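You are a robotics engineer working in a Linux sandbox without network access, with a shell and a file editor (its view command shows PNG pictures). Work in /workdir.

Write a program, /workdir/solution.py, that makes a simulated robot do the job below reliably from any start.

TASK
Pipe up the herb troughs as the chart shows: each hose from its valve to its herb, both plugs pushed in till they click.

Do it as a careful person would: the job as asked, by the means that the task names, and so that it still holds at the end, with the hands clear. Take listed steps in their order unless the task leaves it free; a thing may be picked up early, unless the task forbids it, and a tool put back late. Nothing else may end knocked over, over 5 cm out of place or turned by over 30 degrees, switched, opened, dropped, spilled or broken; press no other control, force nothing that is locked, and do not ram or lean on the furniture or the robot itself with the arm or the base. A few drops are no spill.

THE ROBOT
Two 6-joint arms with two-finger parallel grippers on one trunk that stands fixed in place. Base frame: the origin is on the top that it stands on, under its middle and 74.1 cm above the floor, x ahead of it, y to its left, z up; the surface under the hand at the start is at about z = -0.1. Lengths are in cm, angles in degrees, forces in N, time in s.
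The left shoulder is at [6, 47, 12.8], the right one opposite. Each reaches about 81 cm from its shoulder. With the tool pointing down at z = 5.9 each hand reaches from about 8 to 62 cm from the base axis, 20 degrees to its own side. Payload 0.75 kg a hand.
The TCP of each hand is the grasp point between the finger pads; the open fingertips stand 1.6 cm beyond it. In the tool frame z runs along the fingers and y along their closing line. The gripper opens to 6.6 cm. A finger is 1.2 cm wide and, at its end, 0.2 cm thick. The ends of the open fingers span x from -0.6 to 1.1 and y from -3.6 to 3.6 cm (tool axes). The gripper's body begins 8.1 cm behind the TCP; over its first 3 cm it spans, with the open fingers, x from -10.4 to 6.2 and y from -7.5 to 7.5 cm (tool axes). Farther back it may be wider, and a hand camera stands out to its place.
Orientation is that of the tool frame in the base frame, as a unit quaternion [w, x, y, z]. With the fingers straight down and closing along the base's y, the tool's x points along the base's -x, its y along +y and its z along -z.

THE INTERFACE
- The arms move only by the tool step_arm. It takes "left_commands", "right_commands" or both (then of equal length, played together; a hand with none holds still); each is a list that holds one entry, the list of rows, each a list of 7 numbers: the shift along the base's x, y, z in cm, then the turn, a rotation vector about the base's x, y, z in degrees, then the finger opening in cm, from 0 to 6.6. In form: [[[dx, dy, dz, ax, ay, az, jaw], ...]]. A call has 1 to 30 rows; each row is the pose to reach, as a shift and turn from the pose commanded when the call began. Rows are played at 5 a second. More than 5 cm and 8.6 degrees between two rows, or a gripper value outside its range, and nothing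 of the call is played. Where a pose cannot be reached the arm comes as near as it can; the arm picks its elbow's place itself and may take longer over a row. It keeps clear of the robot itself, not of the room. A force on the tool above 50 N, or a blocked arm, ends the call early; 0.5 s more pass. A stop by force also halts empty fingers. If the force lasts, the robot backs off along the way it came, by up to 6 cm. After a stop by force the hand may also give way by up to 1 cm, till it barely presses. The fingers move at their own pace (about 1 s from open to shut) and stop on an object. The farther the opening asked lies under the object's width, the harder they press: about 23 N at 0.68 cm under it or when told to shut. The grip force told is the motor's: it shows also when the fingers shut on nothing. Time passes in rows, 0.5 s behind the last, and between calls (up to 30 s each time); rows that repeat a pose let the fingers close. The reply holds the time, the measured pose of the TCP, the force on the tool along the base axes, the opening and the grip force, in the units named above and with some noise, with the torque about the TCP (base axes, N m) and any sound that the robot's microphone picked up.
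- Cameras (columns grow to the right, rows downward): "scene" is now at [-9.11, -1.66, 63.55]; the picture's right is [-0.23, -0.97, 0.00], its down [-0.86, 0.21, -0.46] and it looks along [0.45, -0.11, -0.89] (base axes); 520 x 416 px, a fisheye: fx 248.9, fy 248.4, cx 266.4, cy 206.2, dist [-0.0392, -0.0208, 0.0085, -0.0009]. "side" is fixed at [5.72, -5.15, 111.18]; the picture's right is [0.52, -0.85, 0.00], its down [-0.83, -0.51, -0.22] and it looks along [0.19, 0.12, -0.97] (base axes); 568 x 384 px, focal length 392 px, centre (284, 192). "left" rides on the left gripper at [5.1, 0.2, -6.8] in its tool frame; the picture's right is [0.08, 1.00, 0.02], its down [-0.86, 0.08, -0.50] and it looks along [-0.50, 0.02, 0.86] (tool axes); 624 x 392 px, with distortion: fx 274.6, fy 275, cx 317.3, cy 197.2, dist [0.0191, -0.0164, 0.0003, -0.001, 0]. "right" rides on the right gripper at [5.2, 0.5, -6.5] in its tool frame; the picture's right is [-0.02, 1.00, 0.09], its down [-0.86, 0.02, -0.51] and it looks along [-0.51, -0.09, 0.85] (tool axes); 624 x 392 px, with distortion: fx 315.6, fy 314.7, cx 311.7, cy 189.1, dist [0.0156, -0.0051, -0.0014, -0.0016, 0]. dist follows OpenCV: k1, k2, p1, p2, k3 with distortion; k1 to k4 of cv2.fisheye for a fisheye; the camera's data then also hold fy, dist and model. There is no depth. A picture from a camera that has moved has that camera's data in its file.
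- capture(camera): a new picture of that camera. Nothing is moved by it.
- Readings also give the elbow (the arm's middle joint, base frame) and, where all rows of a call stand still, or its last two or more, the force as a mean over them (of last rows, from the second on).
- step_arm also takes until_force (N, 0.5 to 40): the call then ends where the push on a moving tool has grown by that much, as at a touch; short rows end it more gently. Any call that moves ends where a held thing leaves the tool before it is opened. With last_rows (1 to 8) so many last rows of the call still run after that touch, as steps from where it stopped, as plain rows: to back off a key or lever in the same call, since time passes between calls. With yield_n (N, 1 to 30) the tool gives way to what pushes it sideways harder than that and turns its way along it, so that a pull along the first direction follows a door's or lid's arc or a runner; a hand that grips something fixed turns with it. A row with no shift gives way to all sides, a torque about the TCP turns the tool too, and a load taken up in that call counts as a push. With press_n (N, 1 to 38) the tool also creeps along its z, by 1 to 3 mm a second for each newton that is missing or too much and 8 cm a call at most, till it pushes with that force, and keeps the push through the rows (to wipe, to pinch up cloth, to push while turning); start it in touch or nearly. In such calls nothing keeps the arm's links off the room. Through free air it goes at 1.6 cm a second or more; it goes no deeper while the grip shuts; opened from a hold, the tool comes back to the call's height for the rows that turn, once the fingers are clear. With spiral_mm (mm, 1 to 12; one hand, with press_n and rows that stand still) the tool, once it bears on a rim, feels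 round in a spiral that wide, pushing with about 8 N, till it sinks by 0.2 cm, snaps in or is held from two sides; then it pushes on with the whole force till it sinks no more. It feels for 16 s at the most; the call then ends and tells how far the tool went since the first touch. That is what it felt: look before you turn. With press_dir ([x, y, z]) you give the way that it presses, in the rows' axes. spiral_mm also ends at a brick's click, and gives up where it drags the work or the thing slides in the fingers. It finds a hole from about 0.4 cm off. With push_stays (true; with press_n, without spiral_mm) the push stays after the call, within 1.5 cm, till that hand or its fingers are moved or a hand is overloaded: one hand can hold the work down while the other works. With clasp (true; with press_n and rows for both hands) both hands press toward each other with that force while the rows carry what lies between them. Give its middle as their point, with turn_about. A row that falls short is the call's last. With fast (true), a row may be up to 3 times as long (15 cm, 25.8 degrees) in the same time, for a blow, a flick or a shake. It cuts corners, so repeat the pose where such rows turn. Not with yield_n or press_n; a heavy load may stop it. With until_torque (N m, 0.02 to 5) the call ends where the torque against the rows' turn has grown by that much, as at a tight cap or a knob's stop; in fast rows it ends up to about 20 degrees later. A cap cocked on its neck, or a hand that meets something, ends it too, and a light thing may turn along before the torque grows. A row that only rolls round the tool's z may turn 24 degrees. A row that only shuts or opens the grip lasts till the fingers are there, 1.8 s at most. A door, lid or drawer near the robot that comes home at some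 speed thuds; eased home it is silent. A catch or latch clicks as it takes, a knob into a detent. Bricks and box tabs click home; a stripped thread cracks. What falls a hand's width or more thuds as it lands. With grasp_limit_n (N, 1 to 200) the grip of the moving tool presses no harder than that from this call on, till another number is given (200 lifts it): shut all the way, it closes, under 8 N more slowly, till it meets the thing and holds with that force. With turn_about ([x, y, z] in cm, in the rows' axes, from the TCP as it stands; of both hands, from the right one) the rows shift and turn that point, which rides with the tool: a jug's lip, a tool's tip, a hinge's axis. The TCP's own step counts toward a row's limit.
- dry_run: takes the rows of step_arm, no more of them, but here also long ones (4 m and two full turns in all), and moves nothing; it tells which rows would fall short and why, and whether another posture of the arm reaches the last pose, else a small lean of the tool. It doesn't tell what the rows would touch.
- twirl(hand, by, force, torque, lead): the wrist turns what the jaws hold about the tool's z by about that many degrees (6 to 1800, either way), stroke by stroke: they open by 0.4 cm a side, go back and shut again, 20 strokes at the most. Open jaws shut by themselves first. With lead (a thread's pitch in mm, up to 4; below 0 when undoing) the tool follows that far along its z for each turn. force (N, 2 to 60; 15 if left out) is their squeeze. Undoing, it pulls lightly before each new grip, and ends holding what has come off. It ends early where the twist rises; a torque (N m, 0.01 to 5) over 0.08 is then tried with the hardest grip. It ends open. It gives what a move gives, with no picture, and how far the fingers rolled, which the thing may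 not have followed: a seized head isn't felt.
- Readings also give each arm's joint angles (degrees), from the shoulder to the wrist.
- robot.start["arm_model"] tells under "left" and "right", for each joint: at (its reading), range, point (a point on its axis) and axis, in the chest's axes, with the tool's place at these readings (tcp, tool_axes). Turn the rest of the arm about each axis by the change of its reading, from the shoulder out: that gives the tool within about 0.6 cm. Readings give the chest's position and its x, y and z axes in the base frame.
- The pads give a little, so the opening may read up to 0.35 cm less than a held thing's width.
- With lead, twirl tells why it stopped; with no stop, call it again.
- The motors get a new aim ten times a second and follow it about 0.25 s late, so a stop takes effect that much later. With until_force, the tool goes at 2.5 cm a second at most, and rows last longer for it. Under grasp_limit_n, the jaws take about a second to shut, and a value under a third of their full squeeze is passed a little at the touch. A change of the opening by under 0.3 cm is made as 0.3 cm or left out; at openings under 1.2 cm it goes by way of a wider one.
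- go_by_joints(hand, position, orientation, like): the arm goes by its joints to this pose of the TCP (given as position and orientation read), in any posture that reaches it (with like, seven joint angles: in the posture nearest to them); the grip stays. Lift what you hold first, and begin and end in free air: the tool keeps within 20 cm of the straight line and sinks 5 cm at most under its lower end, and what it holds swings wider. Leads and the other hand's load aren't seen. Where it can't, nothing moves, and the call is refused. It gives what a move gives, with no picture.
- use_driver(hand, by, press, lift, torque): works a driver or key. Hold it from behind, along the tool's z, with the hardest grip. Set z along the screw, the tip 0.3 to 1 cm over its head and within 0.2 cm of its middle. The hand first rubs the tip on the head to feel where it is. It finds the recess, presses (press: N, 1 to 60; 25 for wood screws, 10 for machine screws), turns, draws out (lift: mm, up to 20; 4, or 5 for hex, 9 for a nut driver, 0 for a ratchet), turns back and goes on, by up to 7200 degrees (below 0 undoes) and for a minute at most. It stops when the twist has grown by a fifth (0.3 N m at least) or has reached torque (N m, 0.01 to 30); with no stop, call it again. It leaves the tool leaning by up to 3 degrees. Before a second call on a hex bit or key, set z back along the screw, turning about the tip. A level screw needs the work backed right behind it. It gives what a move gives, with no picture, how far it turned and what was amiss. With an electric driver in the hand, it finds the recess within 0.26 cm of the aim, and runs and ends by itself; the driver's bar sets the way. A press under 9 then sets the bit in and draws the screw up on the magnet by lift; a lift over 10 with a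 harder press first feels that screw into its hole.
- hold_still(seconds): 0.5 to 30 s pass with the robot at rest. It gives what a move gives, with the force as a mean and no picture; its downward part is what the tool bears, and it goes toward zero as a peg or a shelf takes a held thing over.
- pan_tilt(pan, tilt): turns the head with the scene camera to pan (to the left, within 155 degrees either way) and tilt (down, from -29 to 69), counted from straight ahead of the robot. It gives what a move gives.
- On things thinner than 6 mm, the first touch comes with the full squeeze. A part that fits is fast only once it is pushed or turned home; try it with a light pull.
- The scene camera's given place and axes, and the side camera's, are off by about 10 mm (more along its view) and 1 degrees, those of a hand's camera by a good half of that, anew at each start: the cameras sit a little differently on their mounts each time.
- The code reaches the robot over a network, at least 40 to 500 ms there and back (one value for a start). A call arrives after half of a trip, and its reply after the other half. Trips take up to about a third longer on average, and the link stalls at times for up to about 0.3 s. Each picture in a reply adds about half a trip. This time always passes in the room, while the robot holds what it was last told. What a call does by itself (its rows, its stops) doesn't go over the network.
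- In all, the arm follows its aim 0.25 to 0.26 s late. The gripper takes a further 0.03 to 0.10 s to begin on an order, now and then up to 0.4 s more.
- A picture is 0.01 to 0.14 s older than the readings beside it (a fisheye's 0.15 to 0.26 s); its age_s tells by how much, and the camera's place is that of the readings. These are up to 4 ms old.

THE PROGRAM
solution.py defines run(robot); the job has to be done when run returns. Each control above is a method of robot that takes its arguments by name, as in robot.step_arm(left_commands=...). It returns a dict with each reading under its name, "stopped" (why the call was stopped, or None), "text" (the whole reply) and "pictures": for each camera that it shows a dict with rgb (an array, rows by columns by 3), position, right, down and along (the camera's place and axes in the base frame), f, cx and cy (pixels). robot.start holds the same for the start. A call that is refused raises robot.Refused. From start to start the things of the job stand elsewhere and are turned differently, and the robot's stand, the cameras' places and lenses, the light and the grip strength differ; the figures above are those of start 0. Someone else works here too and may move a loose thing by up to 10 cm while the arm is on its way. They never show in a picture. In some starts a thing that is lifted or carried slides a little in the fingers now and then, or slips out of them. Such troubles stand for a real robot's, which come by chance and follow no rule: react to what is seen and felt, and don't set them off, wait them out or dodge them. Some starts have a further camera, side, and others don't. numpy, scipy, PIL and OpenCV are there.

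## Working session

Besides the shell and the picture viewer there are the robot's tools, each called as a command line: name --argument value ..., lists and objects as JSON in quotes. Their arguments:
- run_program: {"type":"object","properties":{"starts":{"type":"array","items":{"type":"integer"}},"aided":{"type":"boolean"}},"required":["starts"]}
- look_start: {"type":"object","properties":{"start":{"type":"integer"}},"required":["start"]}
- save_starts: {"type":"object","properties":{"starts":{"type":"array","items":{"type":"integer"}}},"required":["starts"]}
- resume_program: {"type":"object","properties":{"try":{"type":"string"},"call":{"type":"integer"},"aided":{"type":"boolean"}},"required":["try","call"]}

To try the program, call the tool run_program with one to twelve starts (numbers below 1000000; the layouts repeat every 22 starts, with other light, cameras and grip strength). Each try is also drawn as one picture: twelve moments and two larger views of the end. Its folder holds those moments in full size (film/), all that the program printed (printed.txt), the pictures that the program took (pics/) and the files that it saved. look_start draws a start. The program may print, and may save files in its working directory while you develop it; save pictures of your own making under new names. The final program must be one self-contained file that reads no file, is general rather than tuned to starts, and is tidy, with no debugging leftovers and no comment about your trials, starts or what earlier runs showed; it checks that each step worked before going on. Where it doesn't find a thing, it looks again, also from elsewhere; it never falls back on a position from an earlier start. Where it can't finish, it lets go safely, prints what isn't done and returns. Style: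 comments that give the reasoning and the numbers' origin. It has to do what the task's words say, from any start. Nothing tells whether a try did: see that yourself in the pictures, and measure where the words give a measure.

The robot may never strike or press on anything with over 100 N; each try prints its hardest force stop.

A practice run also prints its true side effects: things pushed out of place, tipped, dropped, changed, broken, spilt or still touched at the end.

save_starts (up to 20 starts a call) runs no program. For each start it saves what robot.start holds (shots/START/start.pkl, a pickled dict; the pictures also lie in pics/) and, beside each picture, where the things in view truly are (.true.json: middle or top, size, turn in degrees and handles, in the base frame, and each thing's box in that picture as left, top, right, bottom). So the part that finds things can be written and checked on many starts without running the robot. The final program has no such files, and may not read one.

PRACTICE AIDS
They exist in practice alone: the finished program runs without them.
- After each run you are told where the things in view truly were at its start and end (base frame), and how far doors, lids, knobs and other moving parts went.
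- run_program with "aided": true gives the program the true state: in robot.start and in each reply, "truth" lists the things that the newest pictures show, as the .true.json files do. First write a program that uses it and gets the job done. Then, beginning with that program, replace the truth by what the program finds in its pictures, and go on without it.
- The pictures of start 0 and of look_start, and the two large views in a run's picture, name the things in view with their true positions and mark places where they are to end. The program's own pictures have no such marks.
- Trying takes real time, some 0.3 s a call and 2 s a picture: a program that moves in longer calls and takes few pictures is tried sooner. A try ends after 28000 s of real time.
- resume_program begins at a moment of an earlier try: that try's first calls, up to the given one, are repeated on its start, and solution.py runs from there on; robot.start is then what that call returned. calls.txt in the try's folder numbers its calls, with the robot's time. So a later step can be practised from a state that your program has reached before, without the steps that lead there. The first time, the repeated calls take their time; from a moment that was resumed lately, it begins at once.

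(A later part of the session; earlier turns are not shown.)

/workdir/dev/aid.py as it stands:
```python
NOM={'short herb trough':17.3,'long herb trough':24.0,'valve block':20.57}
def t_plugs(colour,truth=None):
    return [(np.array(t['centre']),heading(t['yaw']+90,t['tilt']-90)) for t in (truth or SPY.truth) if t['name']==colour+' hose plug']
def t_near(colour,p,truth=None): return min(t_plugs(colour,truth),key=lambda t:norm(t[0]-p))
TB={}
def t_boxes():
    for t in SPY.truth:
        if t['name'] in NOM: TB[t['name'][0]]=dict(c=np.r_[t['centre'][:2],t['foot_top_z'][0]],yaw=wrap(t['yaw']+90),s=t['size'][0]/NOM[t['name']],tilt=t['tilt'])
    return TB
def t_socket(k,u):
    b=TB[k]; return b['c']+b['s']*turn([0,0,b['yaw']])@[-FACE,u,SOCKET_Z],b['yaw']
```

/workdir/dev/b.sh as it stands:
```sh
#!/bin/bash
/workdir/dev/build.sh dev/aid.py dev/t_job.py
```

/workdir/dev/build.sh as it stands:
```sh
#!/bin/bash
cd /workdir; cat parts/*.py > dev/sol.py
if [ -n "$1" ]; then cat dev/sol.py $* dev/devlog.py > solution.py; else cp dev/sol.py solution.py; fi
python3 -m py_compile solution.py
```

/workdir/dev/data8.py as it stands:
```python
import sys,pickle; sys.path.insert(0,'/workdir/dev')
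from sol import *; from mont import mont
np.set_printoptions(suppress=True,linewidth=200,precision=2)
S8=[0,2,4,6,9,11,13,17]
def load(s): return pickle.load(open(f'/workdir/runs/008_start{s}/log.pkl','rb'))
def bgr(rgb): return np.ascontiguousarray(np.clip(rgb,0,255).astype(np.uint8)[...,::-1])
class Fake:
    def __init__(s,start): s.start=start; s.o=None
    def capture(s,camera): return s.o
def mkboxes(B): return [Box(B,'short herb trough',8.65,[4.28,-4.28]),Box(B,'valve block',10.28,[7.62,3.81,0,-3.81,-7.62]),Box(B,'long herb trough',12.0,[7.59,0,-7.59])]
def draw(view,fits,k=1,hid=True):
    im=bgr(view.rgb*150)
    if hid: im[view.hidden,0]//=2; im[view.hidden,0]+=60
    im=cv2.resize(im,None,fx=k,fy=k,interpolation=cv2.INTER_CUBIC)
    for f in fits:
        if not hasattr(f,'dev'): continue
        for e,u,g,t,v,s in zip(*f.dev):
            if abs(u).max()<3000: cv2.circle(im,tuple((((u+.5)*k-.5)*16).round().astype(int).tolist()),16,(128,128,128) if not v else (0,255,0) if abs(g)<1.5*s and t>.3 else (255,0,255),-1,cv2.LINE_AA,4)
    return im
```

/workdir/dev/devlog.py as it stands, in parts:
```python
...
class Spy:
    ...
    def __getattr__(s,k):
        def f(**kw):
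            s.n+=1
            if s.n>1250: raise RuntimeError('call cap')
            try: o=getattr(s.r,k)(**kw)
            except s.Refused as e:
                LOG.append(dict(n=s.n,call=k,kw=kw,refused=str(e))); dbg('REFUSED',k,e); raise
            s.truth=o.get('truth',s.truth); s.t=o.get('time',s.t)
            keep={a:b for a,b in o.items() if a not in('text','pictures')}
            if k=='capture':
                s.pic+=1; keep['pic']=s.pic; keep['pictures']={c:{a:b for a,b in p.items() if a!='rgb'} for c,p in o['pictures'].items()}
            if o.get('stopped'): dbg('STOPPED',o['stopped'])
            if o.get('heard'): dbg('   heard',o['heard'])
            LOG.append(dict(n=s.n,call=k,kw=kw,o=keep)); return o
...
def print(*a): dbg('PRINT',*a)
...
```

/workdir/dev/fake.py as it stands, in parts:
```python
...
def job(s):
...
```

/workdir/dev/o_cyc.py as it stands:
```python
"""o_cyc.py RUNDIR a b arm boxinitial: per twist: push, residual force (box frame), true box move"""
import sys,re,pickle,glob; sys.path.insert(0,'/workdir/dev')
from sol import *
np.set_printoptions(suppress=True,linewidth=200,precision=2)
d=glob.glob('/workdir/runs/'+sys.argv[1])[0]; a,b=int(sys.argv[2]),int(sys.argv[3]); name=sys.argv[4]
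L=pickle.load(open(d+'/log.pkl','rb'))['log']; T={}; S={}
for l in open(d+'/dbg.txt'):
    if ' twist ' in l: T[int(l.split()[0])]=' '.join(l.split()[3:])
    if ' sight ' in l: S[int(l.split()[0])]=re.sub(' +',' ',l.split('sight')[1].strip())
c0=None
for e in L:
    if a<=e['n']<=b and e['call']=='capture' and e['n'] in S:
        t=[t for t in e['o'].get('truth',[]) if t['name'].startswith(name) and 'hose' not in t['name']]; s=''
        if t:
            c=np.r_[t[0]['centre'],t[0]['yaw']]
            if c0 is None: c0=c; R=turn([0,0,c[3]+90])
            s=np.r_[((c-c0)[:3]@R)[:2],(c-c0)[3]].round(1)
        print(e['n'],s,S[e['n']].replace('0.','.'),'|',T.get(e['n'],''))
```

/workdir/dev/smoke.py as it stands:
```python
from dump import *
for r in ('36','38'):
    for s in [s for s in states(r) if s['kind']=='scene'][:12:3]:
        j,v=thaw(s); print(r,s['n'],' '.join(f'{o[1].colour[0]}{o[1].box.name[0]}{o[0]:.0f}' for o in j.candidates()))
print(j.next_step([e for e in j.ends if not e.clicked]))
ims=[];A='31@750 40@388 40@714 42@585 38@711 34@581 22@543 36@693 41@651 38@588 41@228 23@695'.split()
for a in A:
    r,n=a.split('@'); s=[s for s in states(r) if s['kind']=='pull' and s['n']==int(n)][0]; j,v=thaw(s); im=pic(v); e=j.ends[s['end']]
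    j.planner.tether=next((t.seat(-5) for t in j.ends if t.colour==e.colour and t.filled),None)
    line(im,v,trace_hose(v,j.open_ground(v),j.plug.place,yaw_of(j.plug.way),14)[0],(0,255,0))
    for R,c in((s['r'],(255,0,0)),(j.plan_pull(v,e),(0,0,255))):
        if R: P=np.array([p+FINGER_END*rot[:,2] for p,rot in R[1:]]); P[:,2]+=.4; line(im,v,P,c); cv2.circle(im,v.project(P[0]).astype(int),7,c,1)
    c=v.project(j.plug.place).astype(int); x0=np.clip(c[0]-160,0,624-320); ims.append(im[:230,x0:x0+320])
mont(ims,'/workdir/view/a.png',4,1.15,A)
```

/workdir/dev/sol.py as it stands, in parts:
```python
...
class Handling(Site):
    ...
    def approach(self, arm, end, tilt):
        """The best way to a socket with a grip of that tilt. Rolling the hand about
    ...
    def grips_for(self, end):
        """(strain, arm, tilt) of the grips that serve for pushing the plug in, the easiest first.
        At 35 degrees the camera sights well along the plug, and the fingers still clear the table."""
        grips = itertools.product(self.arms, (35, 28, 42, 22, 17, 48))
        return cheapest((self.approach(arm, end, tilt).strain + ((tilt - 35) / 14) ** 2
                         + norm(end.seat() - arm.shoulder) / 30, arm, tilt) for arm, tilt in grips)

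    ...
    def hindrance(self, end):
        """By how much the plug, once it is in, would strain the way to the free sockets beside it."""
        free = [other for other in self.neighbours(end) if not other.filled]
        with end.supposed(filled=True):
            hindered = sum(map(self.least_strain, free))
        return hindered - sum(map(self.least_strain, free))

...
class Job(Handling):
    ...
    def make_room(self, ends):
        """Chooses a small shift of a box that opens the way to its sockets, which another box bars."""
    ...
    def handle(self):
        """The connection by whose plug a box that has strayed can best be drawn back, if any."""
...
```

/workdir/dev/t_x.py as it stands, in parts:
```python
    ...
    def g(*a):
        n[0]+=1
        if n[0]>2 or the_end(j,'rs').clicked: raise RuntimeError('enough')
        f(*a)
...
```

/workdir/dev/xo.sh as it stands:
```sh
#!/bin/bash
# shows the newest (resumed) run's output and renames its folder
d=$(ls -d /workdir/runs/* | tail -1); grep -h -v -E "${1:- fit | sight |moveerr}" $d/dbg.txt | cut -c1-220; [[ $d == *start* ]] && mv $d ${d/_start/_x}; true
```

```bash
cd /workdir; dev/xo.sh ' fit |moveerr|twist| sight ' | sed 's/  */ /g' | head -50;  python3 dev/o_cyc.py 039_x55 0 400 s
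```

```text
 1 0 CONNECT the blue plug at the short trough 4.28 CHECK reseat
 3 703 DEPTH the blue plug at the short trough 1.05
 3 703 PICK left blue [37.92 23.56 4.8 34.97 -0.41] 35
 13 718 shut 1.31
 13 718 gripped 1.31 [ 0.27 0. 1.07 0. -34.97]
 13 718 work_in roll 0
 14 718 CHECK draw_box the blue plug at the short trough [ 4.9 3.38 -35.5 ]
 36 741 CHECK drawn [ 0.42 -0.02 -0.81] err [-0.02 -0.18 -0.01 -0.19] size 1.030/1.029
 36 741 work_in -> True
 42 752 CANDS p19 yv(35,-5,70) rs(34,33,50) rv(33,29,100) ov(32,-20,-10) ol(26,-31,-10)
 42 752 FETCH the red plug at the short trough [34.47 33.48 -0.01]
 44 760 WAY red p20 [0. 0. 0. 1.]
 44 760 PICK left red [34.35 33.11 0.69 52.2 1.2 ] 0.00 35
 54 774 shut 1.31
 54 774 gripped 1.31 [ 0.18 0. 1.16 0. -34.98]
 57 778 CONNECT the red plug at the short trough -4.28 [ 0.11 10. -4. 3. ]
 71 796 work_in roll 10
 112 916 heard snap
 114 917 work_in -> True
 120 928 CANDS p46 yv(35,-5,70) rv(36,24,60) ov(32,-20,-10) ol(27,-31,-10)
 120 928 Traceback (most recent call last):
 File "solution.py", line 2221, in run
 try: test(SPY)
 ~~~~^^^^^
 File "solution.py", line 2189, in test
 j.fetch=g; j.work()
 ~~~~~~^^
 File "solution.py", line 2072, in work
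 self.attempt(self.fetch, *self.next_step(reachable))
 ~~~~~~~~~~~~^^^^^^^^^^^^^^^^^^^^^^^^^^^^^^^^^^^^^^^^
 File "solution.py", line 2047, in attempt
 step(end, *arguments)
 ~~~~^^^^^^^^^^^^^^^^^
 File "solution.py", line 2187, in g
 if n[0]>2 or the_end(j,'rs').clicked: raise RuntimeError('enough')
 ^^^^^^^^^^^^^^^^^^^^^^^^^^^^
RuntimeError: enough

 120 928 END cpu 25.83 pics 46
14 [0. 0. 0.] [ .85 .02 -.01] true [.96 .01 .01] yaw -2 pitch 1 | 
16 [ 0.6  0.1 -4. ] [ .83 .02 -.01] true [ .83 -.02 -.09] yaw 2 pitch 1 | 
18 [ 1.   0.1 -7. ] [ .82 .01 -. ] true [ .95 -.01 -.09] yaw 1 pitch 1 | 
20 [  1.5   0.1 -10. ] [.82 .01 .01] true [ .91 .02 -.09] yaw 1 pitch 1 | 
22 [  2.    0.2 -13. ] [.83 .01 .01] true [ .94 .02 -.09] yaw 1 pitch 1 | 
24 [  2.5   0.2 -16. ] [.83 .01 . ] true [ .96 .03 -.09] yaw 1 pitch 1 | 
26 [  3.    0.2 -19. ] [ .83 .02 -. ] true [ .96 .05 -.09] yaw 1 pitch 1 | 
28 [  3.5   0.2 -23. ] [ .85 .03 -.01] true [ .95 -.05 -.09] yaw 1 pitch 1 | 
30 [  4.    0.1 -26. ] [ .86 .03 -.02] true [ .91 -. -.09] yaw 1 pitch 1 | 
32 [  4.5   0.1 -29. ] [ .86 .02 -. ] true [.95 .04 .01] yaw 1 pitch 1 | 
34 [  5.  -0. -32.] [ .86 .02 -.01] true [.96 .09 .01] yaw 1 pitch 1 | 
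36 [  5.4  -0.1 -35. ] [ .87 .02 -.01] true [ 1.04 .05 -.03] yaw 1 pitch 0 | 
62 [  5.5  -0.2 -35. ] [-4.03 .26 2.84] true [-4.16 .29 2.81] yaw 0 pitch 1 | 
64 [  5.5  -0.2 -35. ] [-3.53 -.03 .01] true [-3.56 .07 -.03] yaw 0 pitch 0 | 
66 [  5.5  -0.2 -35. ] [-2.27 .02 .11] true [-2.36 .09 .07] yaw -1 pitch 0 | 
68 [  5.5  -0.2 -35. ] [-1.29 . .02] true [-1.36 .06 -.03] yaw -1 pitch 0 | 
70 [  5.5  -0.2 -35. ] [-.63 .09 .05] true [-.66 .17 -.03] yaw 0 pitch 0 | 
72 [  5.5  -0.2 -35. ] [ .03 -.1 -.02] true [ .03 -.09 -.03] yaw -1 pitch 0 | 8 2.00
75 [  5.6  -0.4 -34. ] [-.1 .14 .08] true [-.04 .09 .03] yaw -2 pitch -1 | -8 1.50
78 [  5.8  -0.5 -32. ] [-.11 .18 -.02] true [-.09 .23 -.09] yaw -2 pitch 1 | 22 1.50
81 [  5.9  -0.6 -31. ] [-.05 .1 .07] true [ .01 .04 -.03] yaw -2 pitch 0 | -22 1.50
84 [  5.9  -0.6 -31. ] [.08 .02 .01] true [ .19 -.04 -.05] yaw -1 pitch 2 | 22 1.50
87 [  5.9  -0.6 -31. ] [.17 . .04] true [ .3 -.01 -.09] yaw 0 pitch 1 | -22 1.50
90 [  5.9  -0.6 -31. ] [ .32 -.01 .01] true [ .39 -.02 -.09] yaw 0 pitch 1 | 22 1.50
93 [  5.9  -0.6 -31. ] [ .41 -.01 .01] true [ .49 -.03 .01] yaw 0 pitch 1 | -22 1.50
96 [  5.9  -0.6 -31. ] [ .48 -.02 -. ] true [ .59 -.04 -.05] yaw 0 pitch 2 | 22 1.50
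99 [  5.9  -0.6 -31. ] [ .52 -.02 .01] true [ .59 -.04 -.09] yaw 0 pitch 1 | -22 1.50
102 [  5.9  -0.6 -31. ] [ .58 -.02 -. ] true [ .69 -.05 -.05] yaw 0 pitch 2 | 22 1.50
105 [  5.9  -0.6 -31. ] [ .6 -.01 .01] true [ .69 -.05 -.05] yaw 0 pitch 2 | -22 2.00
108 [  5.9  -0.6 -31. ] [ .69 -. . ] true [ .79 -.06 -.09] yaw 0 pitch 1 | 22 2.00
111 [  5.9  -0.6 -31. ] [ .82 -.01 . ] true [ .89 -.03 -.03] yaw 1 pitch 0 | -22 2.00
114 [  5.9  -0.6 -31. ] [ .96 -.02 . ] true [ .99 -.08 -.09] yaw 0 pitch 1 | 
```

```bash
cd /workdir
dev/build.sh; cd dev; python3 smoke.py | tail -2 | cut -c1-200 & cat > /workdir/dev/o_room2.py <<'E'
from fake import *
J=job(19); t=time.process_time()
for e in J.ends[:3]+J.ends[5:]: e.filled=e.clicked=True
b=J.block; b.home=J.belief.x[b.pose]; print(b.home,J.belief.x[J.chart.pose]); J.make_room(J.ends[3:5]); print(b.aside,time.process_time()-t,J.handle())
J.belief.x[b.pose]+=b.aside
for e in J.ends[:5]: g=J.grips_for(e); print(e,g and (g[0][0],g[0][2],J.approach(g[0][1],e,g[0][2])),J.hindrance(e))
for e in J.ends: e.filled=e.clicked=True
b.aside=np.zeros(3); print(J.handle())
E
cd /workdir/dev; python3 o_room2.py | cut -c1-220; wait; grep -m3 "Chart" ../runs/034_start41/dbg.txt
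```

```text
36 333 yl81 bv86 yv92 bs98 rv98 rs101
36 430 yl60 bv76 bs85 rv90 rs93
[58.9  1.4 54. ] [57.5  0.  12.6  0. ]
[ -3.   3. -24.] 32.17946468 the red plug at the valve block
the red plug at the valve block (np.float64(2.3228209712120433), 35, Approach(strain=np.float64(0.41612762288903654), roll=np.int64(-10), standoff=-4, lift=3.0)) 0
the yellow plug at the valve block (np.float64(2.6805426358120275), 42, Approach(strain=np.float64(0.17379339017846754), roll=np.int64(0), standoff=-4, lift=3.0)) 0
the blue plug at the valve block (np.float64(3.29025319547245), 35, Approach(strain=np.float64(1.0739630038156274), roll=np.int64(0), standoff=-4, lift=3.0)) 0.0
the white plug at the valve block (np.float64(4.954327424774441), 35, Approach(strain=np.float64(2.7719074347246604), roll=np.int64(-10), standoff=-4, lift=3.0)) 12.880564334192444
the orange plug at the valve block (np.float64(7.119435665807556), 28, Approach(strain=np.float64(4.713986395777851), roll=np.int64(-30), standoff=-4, lift=3.0)) 0.0
the red plug at the valve block
  21    28       fit p5 Chart ok 0.88/160 z1.2 Traceback (most recent call last):
  File "/workdir/dev/smoke.py", line 3, in <module>
    for s in [s for s in states(r) if s['kind']=='scene'][:12:3]:
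                         ~~~~~~^^^
  File "/workdir/dev/dump.py", line 8, in states
    if s['kind']=='scene': last=s
       ~^^^^^^^^
KeyError: 'kind'
```

```bash
cd /workdir; mkdir -p dump2; mv dump/bar_* dump2/; cd dev; python3 smoke.py | tail -1 | cut -c1-200; cd ..; sed -i 's/s.n>1250/s.n>1450/' dev/devlog.py; dev/b.sh; rm -rf dev/parts_040; cp -r parts dev/parts_040; df -h . | tail -1
```

```text
(<sol.End object at 0x7f8586c301d0>, array([ 31.94, -27.28,   0.36]), <sol.Arm object at 0x7f8588753020>)
/dev/vda        252G  8.4G   73G  11% /
```

run_program --starts '[63,39,61,50,55,66,57,47,49,51,52,53]' --aided true

```text
start 63: the program ran to its end; ended at 1925 s after 1450 calls; force stops 0; side effects: drip red hose a is still touched; picture: runs/040_start63/film.png
truly, at the start (base frame, cm): drip hose with red plugs middle [24.0, 28.1, 0.0]; red hose plug middle [36.4, 35.7, 0.4], turned -77.0 degrees; red hose plug middle [34.8, 22.6, 0.4], turned -82.0 degrees; drip hose with blue plugs middle [32.4, 5.3, 0.0]; blue hose plug middle [43.3, 11.0, 0.4], turned -81.0 degrees; blue hose plug middle [45.0, 1.4, 0.4], turned -89.0 degrees; drip hose with yellow plugs middle [28.1, -5.1, 0.0]; yellow hose plug middle [40.0, 0.0, 0.4], turned -88.0 degrees; yellow hose plug middle [39.8, -10.4, 0.4], turned -91.0 degrees; drip hose with white plugs middle [22.6, -9.5, 0.2]; white hose plug middle [33.2, -5.1, 0.4], turned -98.0 degrees; white hose plug middle [35.4, -14.0, 0.4], turned -89.0 degrees; drip hose with orange plugs middle [24.0, -30.7, 0.0]; orange hose plug middle [35.3, -24.8, 0.4], turned -93.0 degrees; orange hose plug middle [36.1, -38.3, 0.4], turned -100.0 degrees; long herb trough middle [51.0, -23.2, 6.2], turned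 -110.0 degrees
truly, at the end (base frame, cm): drip hose with red plugs middle [44.2, 16.8, 1.3]; red hose plug middle [51.7, 28.2, 4.2], turned -37.0 degrees; red hose plug middle [53.9, 20.6, 0.4], turned -33.0 degrees; drip hose with blue plugs middle [46.4, 11.9, 2.8]; blue hose plug middle [44.9, 33.1, 4.2], turned -32.0 degrees; blue hose plug middle [55.2, -3.0, 4.2], turned -41.0 degrees; drip hose with yellow plugs middle [24.6, -9.7, 0.0]; yellow hose plug middle [35.1, -4.4, 0.4], turned -87.0 degrees; yellow hose plug middle [36.8, -9.5, 0.4], turned -69.0 degrees; drip hose with white plugs middle [23.6, -11.1, 0.2]; white hose plug middle [35.3, -6.0, 0.4], turned -88.0 degrees; white hose plug middle [35.3, -13.9, 0.4], turned -80.0 degrees; drip hose with orange plugs middle [24.0, -30.7, 0.0]; orange hose plug middle [35.3, -24.8, 0.4], turned -93.0 degrees; orange hose plug middle [36.1, -38.3, 0.4], turned -100.0 degrees; short herb trough middle [51.7, 35.9, 6.0], turned -33.0 degrees

start 39: the program ran to its end; ended at 2463 s after 1450 calls; force stops 0; side effects: none; picture: runs/040_start39/film.png
truly, at the start (base frame, cm): drip hose with red plugs middle [28.3, 36.8, 0.2]; red hose plug middle [39.4, 34.3, 0.5], turned -131.0 degrees; red hose plug middle [37.7, 28.3, 0.5], turned -112.0 degrees; drip hose with blue plugs middle [30.4, 14.7, 0.2]; blue hose plug middle [37.2, 26.1, 0.5], turned -58.0 degrees; blue hose plug middle [44.6, 12.9, 0.5], turned -77.0 degrees; drip hose with yellow plugs middle [26.6, -2.3, 0.2]; yellow hose plug middle [34.9, 7.6, 0.5], turned -64.0 degrees; yellow hose plug middle [39.4, -1.8, 0.5], turned -64.0 degrees; drip hose with white plugs middle [20.5, -4.3, 0.3]; white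 hose plug middle [32.9, -1.2, 0.6], turned -98.0 degrees; white hose plug middle [30.9, -12.6, 0.5], turned -108.0 degrees; drip hose with orange plugs middle [18.2, -15.5, 0.2]; orange hose plug middle [29.6, -15.2, 0.5], turned -119.0 degrees; orange hose plug middle [28.9, -23.4, 0.5], turned -104.0 degrees; long herb trough middle [44.3, -24.7, 6.3], turned -88.0 degrees
truly, at the end (base frame, cm): drip hose with red plugs middle [42.8, 15.8, 1.2]; red hose plug middle [45.1, 22.9, 4.3], turned -112.0 degrees; red hose plug middle [58.9, 13.3, 0.5], turned -120.0 degrees; drip hose with blue plugs middle [34.7, 27.0, 1.2]; blue hose plug middle [48.4, 30.6, 4.3], turned -112.0 degrees; blue hose plug middle [37.9, 10.6, 0.6], turned -157.0 degrees; drip hose with yellow plugs middle [25.1, -8.5, 2.0]; yellow hose plug middle [24.0, -0.9, 0.9], turned -63.0 degrees; yellow hose plug middle [38.3, -17.4, 4.3], turned -88.0 degrees; drip hose with white plugs middle [25.1, -17.4, 2.0]; white hose plug middle [17.2, -9.1, 1.4], turned -72.0 degrees; white hose plug middle [38.5, -24.8, 4.3], turned -90.0 degrees; drip hose with orange plugs middle [38.7, -13.9, 3.5]; orange hose plug middle [49.0, -0.2, 4.3], turned -142.0 degrees; orange hose plug middle [38.6, -32.2, 4.3], turned -91.0 degrees; long herb trough middle [44.4, -24.7, 6.3], turned -89.0 degrees

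start 61: the program ran to its end; ended at 1655 s after 866 calls; force stops 0; side effects: none; picture: runs/040_start61/film.png
truly, at the start (base frame, cm): drip hose with red plugs middle [28.3, 36.8, 0.2]; red hose plug middle [39.2, 34.3, 0.5], turned -133.0 degrees; red hose plug middle [37.6, 28.0, 0.5], turned -113.0 degrees; drip hose with blue plugs middle [30.1, 14.5, 0.2]; blue hose plug middle [36.5, 25.7, 0.5], turned -60.0 degrees; blue hose plug middle [44.7, 12.9, 0.5], turned -78.0 degrees; drip hose with yellow plugs middle [26.6, -2.3, 0.2]; yellow hose plug middle [34.9, 7.6, 0.5], turned -64.0 degrees; yellow hose plug middle [39.4, -1.8, 0.5], turned -64.0 degrees; drip hose with white plugs middle [20.5, -4.3, 0.3]; white hose plug middle [32.9, -1.2, 0.6], turned -98.0 degrees; white hose plug middle [30.9, -12.6, 0.5], turned -109.0 degrees; drip hose with orange plugs middle [18.2, -15.6, 0.2]; orange hose plug middle [29.6, -15.1, 0.5], turned -119.0 degrees; orange hose plug middle [29.0, -23.4, 0.5], turned -104.0 degrees; short herb trough middle [52.4, 24.2, 6.1], turned -110.0 degrees
truly, at the end (base frame, cm): drip hose with red plugs middle [43.4, 15.0, 2.0]; red hose plug middle [45.4, 22.3, 4.3], turned -109.0 degrees; red hose plug middle [59.6, 10.1, 4.3], turned -132.0 degrees; drip hose with blue plugs middle [42.3, 19.4, 2.0]; blue hose plug middle [48.3, 30.2, 4.3], turned -108.0 degrees; blue hose plug middle [54.3, 4.9, 4.3], turned -134.0 degrees; drip hose with yellow plugs middle [41.4, -1.8, 2.5]; yellow hose plug middle [56.9, 7.5, 4.3], turned -132.0 degrees; yellow hose plug middle [38.2, -17.3, 4.3], turned -91.0 degrees; drip hose with white plugs middle [38.1, -8.3, 3.0]; white hose plug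 middle [51.6, 2.2, 4.3], turned -134.0 degrees; white hose plug middle [38.4, -24.8, 4.3], turned -91.0 degrees; drip hose with orange plugs middle [37.9, -14.1, 3.2]; orange hose plug middle [49.0, -0.5, 4.3], turned -132.0 degrees; orange hose plug middle [38.6, -32.3, 4.3], turned -91.0 degrees; long herb trough middle [44.3, -24.7, 6.3], turned -88.0 degrees

start 50: the program ran to its end; ended at 1563 s after 718 calls; force stops 0; side effects: none; picture: runs/040_start50/film.png
truly, at the start (base frame, cm): drip hose with red plugs middle [31.6, 31.1, -0.4]; red hose plug middle [44.1, 38.8, 0.0], turned -78.0 degrees; red hose plug middle [42.1, 23.8, 0.0], turned -81.0 degrees; drip hose with blue plugs middle [22.1, 9.9, -0.2]; blue hose plug middle [33.7, 16.1, 0.0], turned -74.0 degrees; blue hose plug middle [32.2, 5.9, 0.2], turned -106.0 degrees; drip hose with yellow plugs middle [31.4, 4.9, -0.3]; yellow hose plug middle [44.1, 6.9, 0.0], turned -105.0 degrees; yellow hose plug middle [41.5, -3.1, 0.0], turned -105.0 degrees; drip hose with white plugs middle [27.1, -20.1, -0.4]; white hose plug middle [31.9, -7.8, 0.0], turned -33.0 degrees; white hose plug middle [40.0, -17.3, 0.0], turned -65.0 degrees; drip hose with orange plugs middle [24.7, -41.1, -0.4]; orange hose plug middle [23.5, -29.4, 0.0], turned -3.0 degrees; orange hose plug middle [30.8, -29.9, 0.0], turned -3.0 degrees; short herb trough middle [55.4, 23.8, 5.7], turned -115.0 degrees
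truly, at the end (base frame, cm): drip hose with red plugs middle [36.8, 18.0, 1.6]; red hose plug middle [48.1, 22.5, 3.9], turned -115.0 degrees; red hose plug middle [47.2, 8.1, 3.9], turned -95.0 degrees; drip hose with blue plugs middle [41.3, 16.8, 2.9]; blue hose plug middle [51.8, 30.4, 3.9], turned -115.0 degrees; blue hose plug middle [46.6, 0.4, 3.9], turned -98.0 degrees; drip hose with yellow plugs middle [44.6, -7.7, 1.4]; yellow hose plug middle [46.9, 4.1, 3.9], turned -93.0 degrees; yellow hose plug middle [58.5, -20.8, 3.9], turned -148.0 degrees; drip hose with white plugs middle [39.4, -12.6, 1.5]; white hose plug middle [46.2, -3.6, 3.9], turned -94.0 degrees; white hose plug middle [51.7, -24.5, 3.9], turned -149.0 degrees; drip hose with orange plugs middle [35.9, -14.2, 1.6]; orange hose plug middle [45.9, -7.4, 3.9], turned -94.0 degrees; orange hose plug middle [45.0, -28.4, 3.9], turned -151.0 degrees; long herb trough middle [54.8, -29.9, 6.0], turned -151.0 degrees

start 55: the program ran to its end; ended at 1621 s after 898 calls; force stops 0; side effects: none; picture: runs/040_start55/film.png
truly, at the start (base frame, cm): drip hose with red plugs middle [26.6, 37.6, -0.3]; red hose plug middle [40.4, 40.7, -0.1], turned -96.0 degrees; red hose plug middle [35.4, 32.1, 0.0], turned -90.0 degrees; drip hose with blue plugs middle [27.9, 25.9, -0.3]; blue hose plug middle [40.2, 23.5, -0.1], turned -127.0 degrees; blue hose plug middle [34.9, 14.5, -0.1], turned -126.0 degrees; drip hose with yellow plugs middle [25.3, -6.2, -0.5]; yellow hose plug middle [37.2, -1.2, -0.1], turned -91.0 degrees; yellow hose plug middle [37.0, -11.6, -0.1], turned -91.0 degrees; drip hose with white plugs middle [21.4, -2.9, -0.3]; white hose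 plug middle [33.6, 2.7, -0.1], turned -89.0 degrees; white hose plug middle [32.8, -8.1, -0.1], turned -86.0 degrees; drip hose with orange plugs middle [18.1, -22.8, -0.5]; orange hose plug middle [32.2, -19.8, -0.1], turned -96.0 degrees; orange hose plug middle [26.9, -31.3, -0.1], turned -104.0 degrees; valve block middle [49.7, 2.1, 4.0], turned -114.0 degrees
truly, at the end (base frame, cm): drip hose with red plugs middle [35.0, 16.9, 1.5]; red hose plug middle [44.7, 22.7, 3.8], turned -89.0 degrees; red hose plug middle [47.2, 11.6, 3.9], turned -112.0 degrees; drip hose with blue plugs middle [34.5, 18.9, 1.3]; blue hose plug middle [44.4, 31.4, 3.8], turned -87.0 degrees; blue hose plug middle [44.2, 4.5, 3.8], turned -114.0 degrees; drip hose with yellow plugs middle [39.1, -8.0, 3.3]; yellow hose plug middle [45.7, 7.9, 3.9], turned -112.0 degrees; yellow hose plug middle [45.1, -22.9, 3.9], turned -40.0 degrees; drip hose with white plugs middle [41.2, -14.7, 3.1]; white hose plug middle [42.6, 0.8, 3.9], turned -112.0 degrees; white hose plug middle [51.3, -27.7, 3.8], turned -38.0 degrees; drip hose with orange plugs middle [43.9, -19.9, 3.5]; orange hose plug middle [41.0, -2.8, 3.8], turned -110.0 degrees; orange hose plug middle [57.4, -32.5, 3.9], turned -41.0 degrees; short herb trough middle [50.7, 27.2, 5.7], turned -89.0 degrees

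start 66: the program ran to its end; ended at 2021 s after 1014 calls; force stops 0; side effects: none; picture: runs/040_start66/film.png
truly, at the start (base frame, cm): drip hose with red plugs middle [31.9, 39.8, 0.2]; red hose plug middle [40.9, 47.8, 0.6], turned -75.0 degrees; red hose plug middle [44.0, 41.6, 0.6], turned -50.0 degrees; drip hose with blue plugs middle [12.9, 17.9, 0.2]; blue hose plug middle [25.2, 15.7, 0.6], turned -122.0 degrees; blue hose plug middle [19.5, 6.4, 0.6], turned -144.0 degrees; drip hose with yellow plugs middle [24.0, -12.9, 0.2]; yellow hose plug middle [34.0, -5.9, 0.6], turned -77.0 degrees; yellow hose plug middle [36.7, -13.4, 0.6], turned -78.0 degrees; drip hose with white plugs middle [18.2, -4.1, 0.4]; white hose plug middle [31.1, -4.4, 1.8], turned -102.0 degrees; white hose plug middle [27.5, -4.6, 0.6], turned -64.0 degrees; drip hose with orange plugs middle [17.9, -26.5, 0.2]; orange hose plug middle [32.2, -25.1, 0.6], turned -124.0 degrees; orange hose plug middle [23.1, -39.6, 0.6], turned -119.0 degrees; valve block middle [47.2, -1.4, 4.5], turned -108.0 degrees
truly, at the end (base frame, cm): drip hose with red plugs middle [30.9, 19.0, 2.1]; red hose plug middle [36.4, 24.1, 4.4], turned -150.0 degrees; red hose plug middle [44.0, 7.5, 4.3], turned -108.0 degrees; drip hose with blue plugs middle [35.2, 17.3, 2.1]; blue hose plug middle [43.8, 28.1, 4.4], turned -149.0 degrees; blue hose plug middle [41.7, 0.4, 4.4], turned -110.0 degrees; drip hose with yellow plugs middle [33.8, -12.0, 4.0]; yellow hose plug middle [42.9, 3.9, 4.4], turned 70.0 degrees; yellow hose plug middle [38.2, -24.6, 4.3], turned -63.0 degrees; drip hose with white plugs middle [32.5, -17.3, 3.3]; white hose plug middle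 [40.5, -3.3, 4.3], turned -107.0 degrees; white hose plug middle [41.8, -31.2, 4.4], turned -63.0 degrees; drip hose with orange plugs middle [35.2, -23.0, 4.2]; orange hose plug middle [39.3, -6.9, 4.4], turned -106.0 degrees; orange hose plug middle [45.4, -37.7, 4.4], turned -64.0 degrees; long herb trough middle [47.0, -28.3, 6.4], turned -61.0 degrees

start 57: the program ran to its end; ended at 1861 s after 835 calls; force stops 0; side effects: none; picture: runs/040_start57/film.png
truly, at the start (base frame, cm): drip hose with red plugs middle [10.5, 23.2, -0.4]; red hose plug middle [23.4, 28.6, 0.0], turned -84.0 degrees; red hose plug middle [20.7, 16.6, 0.0], turned -84.0 degrees; drip hose with blue plugs middle [12.8, 2.8, -0.4]; blue hose plug middle [21.2, 14.7, 0.0], turned -64.0 degrees; blue hose plug middle [26.3, -3.1, 0.0], turned -81.0 degrees; drip hose with yellow plugs middle [20.5, 1.0, -0.2]; yellow hose plug middle [35.7, 0.0, 0.0], turned -103.0 degrees; yellow hose plug middle [21.7, -13.2, 0.0], turned -136.0 degrees; drip hose with white plugs middle [19.4, -11.9, -0.4]; white hose plug middle [30.9, -6.1, 0.0], turned -87.0 degrees; white hose plug middle [31.4, -16.5, 0.0], turned -87.0 degrees; drip hose with orange plugs middle [22.6, -26.1, -0.4]; orange hose plug middle [31.5, -30.3, 0.0], turned -147.0 degrees; orange hose plug middle [31.5, -36.5, 0.0], turned -124.0 degrees; valve block middle [43.4, 5.7, 4.0], turned -81.0 degrees
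truly, at the end (base frame, cm): drip hose with red plugs middle [25.7, 18.2, 1.5]; red hose plug middle [37.5, 23.5, 3.8], turned -93.0 degrees; red hose plug middle [36.6, 11.9, 3.8], turned -81.0 degrees; drip hose with blue plugs middle [28.4, 18.0, 2.6]; blue hose plug middle [38.0, 31.9, 3.8], turned -91.0 degrees; blue hose plug middle [37.9, 4.5, 3.8], turned -82.0 degrees; drip hose with yellow plugs middle [31.7, -9.6, 2.1]; yellow hose plug middle [37.2, 8.0, 3.8], turned -78.0 degrees; yellow hose plug middle [40.0, -22.7, 3.8], turned -36.0 degrees; drip hose with white plugs middle [35.3, -16.6, 1.8]; white hose plug middle [38.6, 0.6, 3.8], turned -78.0 degrees; white hose plug middle [46.3, -27.0, 3.8], turned -34.0 degrees; drip hose with orange plugs middle [39.2, -20.6, 3.7]; orange hose plug middle [39.2, -3.1, 3.8], turned -77.0 degrees; orange hose plug middle [52.5, -31.2, 3.8], turned -36.0 degrees; short herb trough middle [43.7, 27.3, 5.6], turned -94.0 degrees

start 47: the program ran to its end; ended at 1177 s after 714 calls; force stops 0; side effects: none; picture: runs/040_start47/film.png
truly, at the start (base frame, cm): drip hose with red plugs middle [25.8, 34.1, 0.1]; red hose plug middle [38.0, 33.7, 0.4], turned -116.0 degrees; red hose plug middle [36.1, 28.8, 0.4], turned -91.0 degrees; drip hose with blue plugs middle [21.4, -1.7, 0.1]; blue hose plug middle [30.2, 7.6, 0.4], turned -67.0 degrees; blue hose plug middle [34.3, -1.9, 0.4], turned -67.0 degrees; drip hose with yellow plugs middle [29.8, 2.5, 0.4]; yellow hose plug middle [41.9, 7.6, 0.4], turned -97.0 degrees; yellow hose plug middle [40.6, -2.8, 0.4], turned -97.0 degrees; drip hose with white plugs middle [25.3, -18.5, 0.1]; white hose plug middle [36.3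, -12.2, 0.4], turned -84.0 degrees; white hose plug middle [37.6, -21.2, 0.4], turned -78.0 degrees; drip hose with orange plugs middle [28.9, -39.1, 0.1]; orange hose plug middle [39.0, -32.1, 0.4], turned -75.0 degrees; orange hose plug middle [40.7, -37.9, 0.4], turned -62.0 degrees; long herb trough middle [51.1, -26.8, 6.3], turned -99.0 degrees
truly, at the end (base frame, cm): drip hose with red plugs middle [32.6, 14.0, 2.1]; red hose plug middle [40.0, 24.5, 4.2], turned -103.0 degrees; red hose plug middle [45.9, 6.4, 4.3], turned -74.0 degrees; drip hose with blue plugs middle [38.5, 15.3, 3.9]; blue hose plug middle [42.0, 32.8, 4.3], turned -102.0 degrees; blue hose plug middle [48.0, -0.8, 4.3], turned -78.0 degrees; drip hose with yellow plugs middle [36.4, -10.1, 2.1]; yellow hose plug middle [47.0, 2.7, 4.2], turned -75.0 degrees; yellow hose plug middle [46.5, -18.4, 4.2], turned -100.0 degrees; drip hose with white plugs middle [36.6, -14.8, 1.7]; white hose plug middle [49.0, -4.6, 4.2], turned -74.0 degrees; white hose plug middle [45.2, -25.9, 4.2], turned -100.0 degrees; drip hose with orange plugs middle [36.9, -20.0, 2.5]; orange hose plug middle [50.1, -8.2, 4.2], turned -74.0 degrees; orange hose plug middle [44.0, -33.4, 4.3], turned -101.0 degrees; short herb trough middle [46.9, 27.2, 6.0], turned -104.0 degrees

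start 49: the program ran to its end; ended at 794 s after 430 calls; force stops 0; side effects: none; picture: runs/040_start49/film.png
truly, at the start (base frame, cm): drip hose with red plugs middle [28.1, 27.1, 0.2]; red hose plug middle [39.2, 33.8, 0.6], turned -68.0 degrees; red hose plug middle [38.7, 28.3, 0.6], turned -52.0 degrees; drip hose with blue plugs middle [24.0, 14.1, 0.2]; blue hose plug middle [34.5, 20.7, 0.6], turned -88.0 degrees; blue hose plug middle [36.7, 11.3, 0.6], turned -75.0 degrees; drip hose with yellow plugs middle [26.1, -5.8, 0.2]; yellow hose plug middle [36.9, 2.3, 0.6], turned -77.0 degrees; yellow hose plug middle [38.4, -9.8, 0.6], turned -83.0 degrees; drip hose with white plugs middle [22.3, -23.9, 0.2]; white hose plug middle [31.7, -15.0, 0.6], turned -71.0 degrees; white hose plug middle [35.0, -24.8, 0.6], turned -70.0 degrees; drip hose with orange plugs middle [31.7, -34.7, 0.2]; orange hose plug middle [43.3, -32.4, 0.6], turned -108.0 degrees; orange hose plug middle [43.4, -40.1, 0.6], turned -94.0 degrees; long herb trough middle [48.9, -25.2, 6.5], turned -48.0 degrees
truly, at the end (base frame, cm): drip hose with red plugs middle [28.1, 27.1, 0.2]; red hose plug middle [39.2, 33.8, 0.6], turned -68.0 degrees; red hose plug middle [38.7, 28.3, 0.6], turned -52.0 degrees; drip hose with blue plugs middle [24.0, 14.1, 0.2]; blue hose plug middle [34.5, 20.7, 0.6], turned -88.0 degrees; blue hose plug middle [36.7, 11.3, 0.6], turned -75.0 degrees; drip hose with yellow plugs middle [19.5, -27.7, 0.3]; yellow hose plug middle [28.1, -17.4, 0.6], turned -67.0 degrees; yellow hose plug middle [33.2, -30.7, 0.7], turned -79.0 degrees; drip hose with white plugs middle [31.0, -20.8, 2.6]; white hose plug middle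 [42.9, -8.4, 4.5], turned -66.0 degrees; white hose plug middle [39.6, -28.5, 4.4], turned -63.0 degrees; drip hose with orange plugs middle [33.6, -25.3, 2.1]; orange hose plug middle [44.4, -11.9, 4.4], turned -68.0 degrees; orange hose plug middle [42.8, -35.4, 4.4], turned -66.0 degrees; long herb trough middle [45.1, -25.9, 6.5], turned -65.0 degrees

start 51: the program ran to its end; ended at 1046 s after 631 calls; force stops 0; side effects: none; picture: runs/040_start51/film.png
truly, at the start (base frame, cm): drip hose with red plugs middle [22.6, 17.3, 0.3]; red hose plug middle [33.5, 24.0, 0.5], turned -82.0 degrees; red hose plug middle [34.9, 13.2, 0.5], turned -85.0 degrees; drip hose with blue plugs middle [26.1, 7.9, 0.3]; blue hose plug middle [37.4, 15.8, 0.5], turned -75.0 degrees; blue hose plug middle [37.8, 4.4, 0.6], turned -77.0 degrees; drip hose with yellow plugs middle [31.6, -3.8, 0.2]; yellow hose plug middle [44.2, -1.0, 0.5], turned -101.0 degrees; yellow hose plug middle [42.1, -11.2, 0.5], turned -101.0 degrees; drip hose with white plugs middle [21.8, -0.8, 0.5]; white hose plug middle [30.2, 10.1, 0.6], turned -73.0 degrees; white hose plug middle [35.3, -5.0, 0.6], turned -76.0 degrees; drip hose with orange plugs middle [25.3, -26.5, 0.2]; orange hose plug middle [33.4, -15.1, 0.5], turned -55.0 degrees; orange hose plug middle [37.6, -26.6, 0.5], turned -61.0 degrees; short herb trough middle [49.6, 29.6, 6.0], turned -117.0 degrees
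truly, at the end (base frame, cm): drip hose with red plugs middle [36.7, 17.0, 3.2]; red hose plug middle [42.5, 28.5, 4.3], turned -115.0 degrees; red hose plug middle [48.5, 14.4, 4.3], turned -81.0 degrees; drip hose with blue plugs middle [39.7, 21.8, 1.9]; blue hose plug middle [46.3, 35.9, 4.3], turned -115.0 degrees; blue hose plug middle [49.3, 7.1, 4.3], turned -86.0 degrees; drip hose with yellow plugs middle [38.0, 0.7, 1.9]; yellow hose plug middle [48.9, 10.7, 4.3], turned -83.0 degrees; yellow hose plug middle [48.8, -9.9, 4.3], turned -104.0 degrees; drip hose with white plugs middle [39.9, -1.8, 3.0]; white hose plug middle [49.7, 3.4, 4.3], turned -86.0 degrees; white hose plug middle [47.0, -17.1, 4.3], turned -106.0 degrees; drip hose with orange plugs middle [37.4, -11.0, 2.3]; orange hose plug middle [50.1, -0.4, 4.3], turned -83.0 degrees; orange hose plug middle [45.3, -24.4, 4.3], turned -103.0 degrees; short herb trough middle [49.6, 29.6, 6.0], turned -117.0 degrees

start 52: the program ran to its end; ended at 1367 s after 760 calls; force stops 0; side effects: none; picture: runs/040_start52/film.png
truly, at the start (base frame, cm): drip hose with red plugs middle [36.7, 38.6, -0.4]; red hose plug middle [47.5, 44.6, 0.0], turned -89.0 degrees; red hose plug middle [49.4, 33.5, 0.0], turned -91.0 degrees; drip hose with blue plugs middle [26.4, 19.7, -0.2]; blue hose plug middle [39.4, 19.8, 0.0], turned -113.0 degrees; blue hose plug middle [35.6, 11.7, 0.0], turned -105.0 degrees; drip hose with yellow plugs middle [27.3, 12.4, -0.4]; yellow hose plug middle [40.2, 12.8, 0.0], turned -112.0 degrees; yellow hose plug middle [36.3, 3.1, 0.0], turned -112.0 degrees; drip hose with white plugs middle [23.9, -15.3, -0.2]; white hose plug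 middle [33.7, -7.0, 0.0], turned -76.0 degrees; white hose plug middle [37.2, -19.9, 0.0], turned -90.0 degrees; drip hose with orange plugs middle [24.9, -28.3, -0.4]; orange hose plug middle [32.5, -15.5, 0.0], turned -47.0 degrees; orange hose plug middle [38.5, -33.4, 0.0], turned -86.0 degrees; valve block middle [51.4, -0.4, 4.0], turned -86.0 degrees
truly, at the end (base frame, cm): drip hose with red plugs middle [34.4, 12.3, 1.7]; red hose plug middle [46.7, 17.9, 3.9], turned -89.0 degrees; red hose plug middle [44.9, 6.9, 3.9], turned -87.0 degrees; drip hose with blue plugs middle [36.2, 12.0, 2.2]; blue hose plug middle [46.5, 26.5, 3.9], turned -87.0 degrees; blue hose plug middle [45.4, -0.8, 3.9], turned -88.0 degrees; drip hose with yellow plugs middle [36.6, -8.6, 2.0]; yellow hose plug middle [45.2, 3.0, 3.9], turned -85.0 degrees; yellow hose plug middle [49.1, -20.3, 3.9], turned -111.0 degrees; drip hose with white plugs middle [35.4, -15.4, 1.7]; white hose plug middle [45.7, -4.7, 3.9], turned -85.0 degrees; white hose plug middle [46.3, -27.5, 3.9], turned -111.0 degrees; drip hose with orange plugs middle [34.7, -20.3, 1.5]; orange hose plug middle [46.0, -8.6, 3.9], turned -84.0 degrees; orange hose plug middle [43.6, -34.6, 3.9], turned -112.0 degrees; long herb trough middle [52.0, -29.7, 5.9], turned -111.0 degrees

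start 53: the program ran to its end; ended at 1530 s after 807 calls; force stops 0; side effects: none; picture: runs/040_start53/film.png
truly, at the start (base frame, cm): drip hose with red plugs middle [35.8, 40.5, -0.5]; red hose plug middle [49.9, 41.8, -0.1], turned -112.0 degrees; red hose plug middle [39.6, 25.7, -0.1], turned -146.0 degrees; drip hose with blue plugs middle [20.0, 19.1, -0.5]; blue hose plug middle [31.8, 20.6, -0.1], turned -112.0 degrees; blue hose plug middle [30.7, 11.5, -0.1], turned -102.0 degrees; drip hose with yellow plugs middle [32.5, 2.0, -0.4]; yellow hose plug middle [45.9, -1.0, -0.1], turned -138.0 degrees; yellow hose plug middle [37.1, -9.8, -0.1], turned -123.0 degrees; drip hose with white plugs middle [25.6, -8.9, -0.5]; white hose plug middle [35.8, -14.8, -0.1], turned -148.0 degrees; white hose plug middle [31.0, -20.2, -0.1], turned -129.0 degrees; drip hose with orange plugs middle [21.4, -32.7, -0.5]; orange hose plug middle [34.6, -34.2, -0.1], turned -115.0 degrees; orange hose plug middle [29.7, -40.1, -0.1], turned -99.0 degrees; short herb trough middle [53.3, 23.0, 5.3], turned -81.0 degrees
truly, at the end (base frame, cm): drip hose with red plugs middle [42.3, 7.1, 1.8]; red hose plug middle [48.3, 17.9, 3.6], turned -79.0 degrees; red hose plug middle [51.8, 3.0, 3.6], turned -79.0 degrees; drip hose with blue plugs middle [41.9, 9.4, 2.0]; blue hose plug middle [47.0, 26.1, 3.6], turned -79.0 degrees; blue hose plug middle [53.3, -4.3, 3.6], turned -78.0 degrees; drip hose with yellow plugs middle [38.7, -13.9, 1.2]; yellow hose plug middle [52.5, -0.7, 3.6], turned -76.0 degrees; yellow hose plug middle [42.9, -26.8, 3.6], turned -72.0 degrees; drip hose with white plugs middle [40.6, -21.1, 1.7]; white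 hose plug middle [54.1, -8.0, 3.6], turned -76.0 degrees; white hose plug middle [45.4, -33.8, 3.6], turned -71.0 degrees; drip hose with orange plugs middle [42.6, -26.3, 3.2]; orange hose plug middle [54.9, -11.6, 3.6], turned -76.0 degrees; orange hose plug middle [47.9, -40.7, 3.6], turned -72.0 degrees; long herb trough middle [50.9, -31.8, 5.6], turned -70.0 degrees
```

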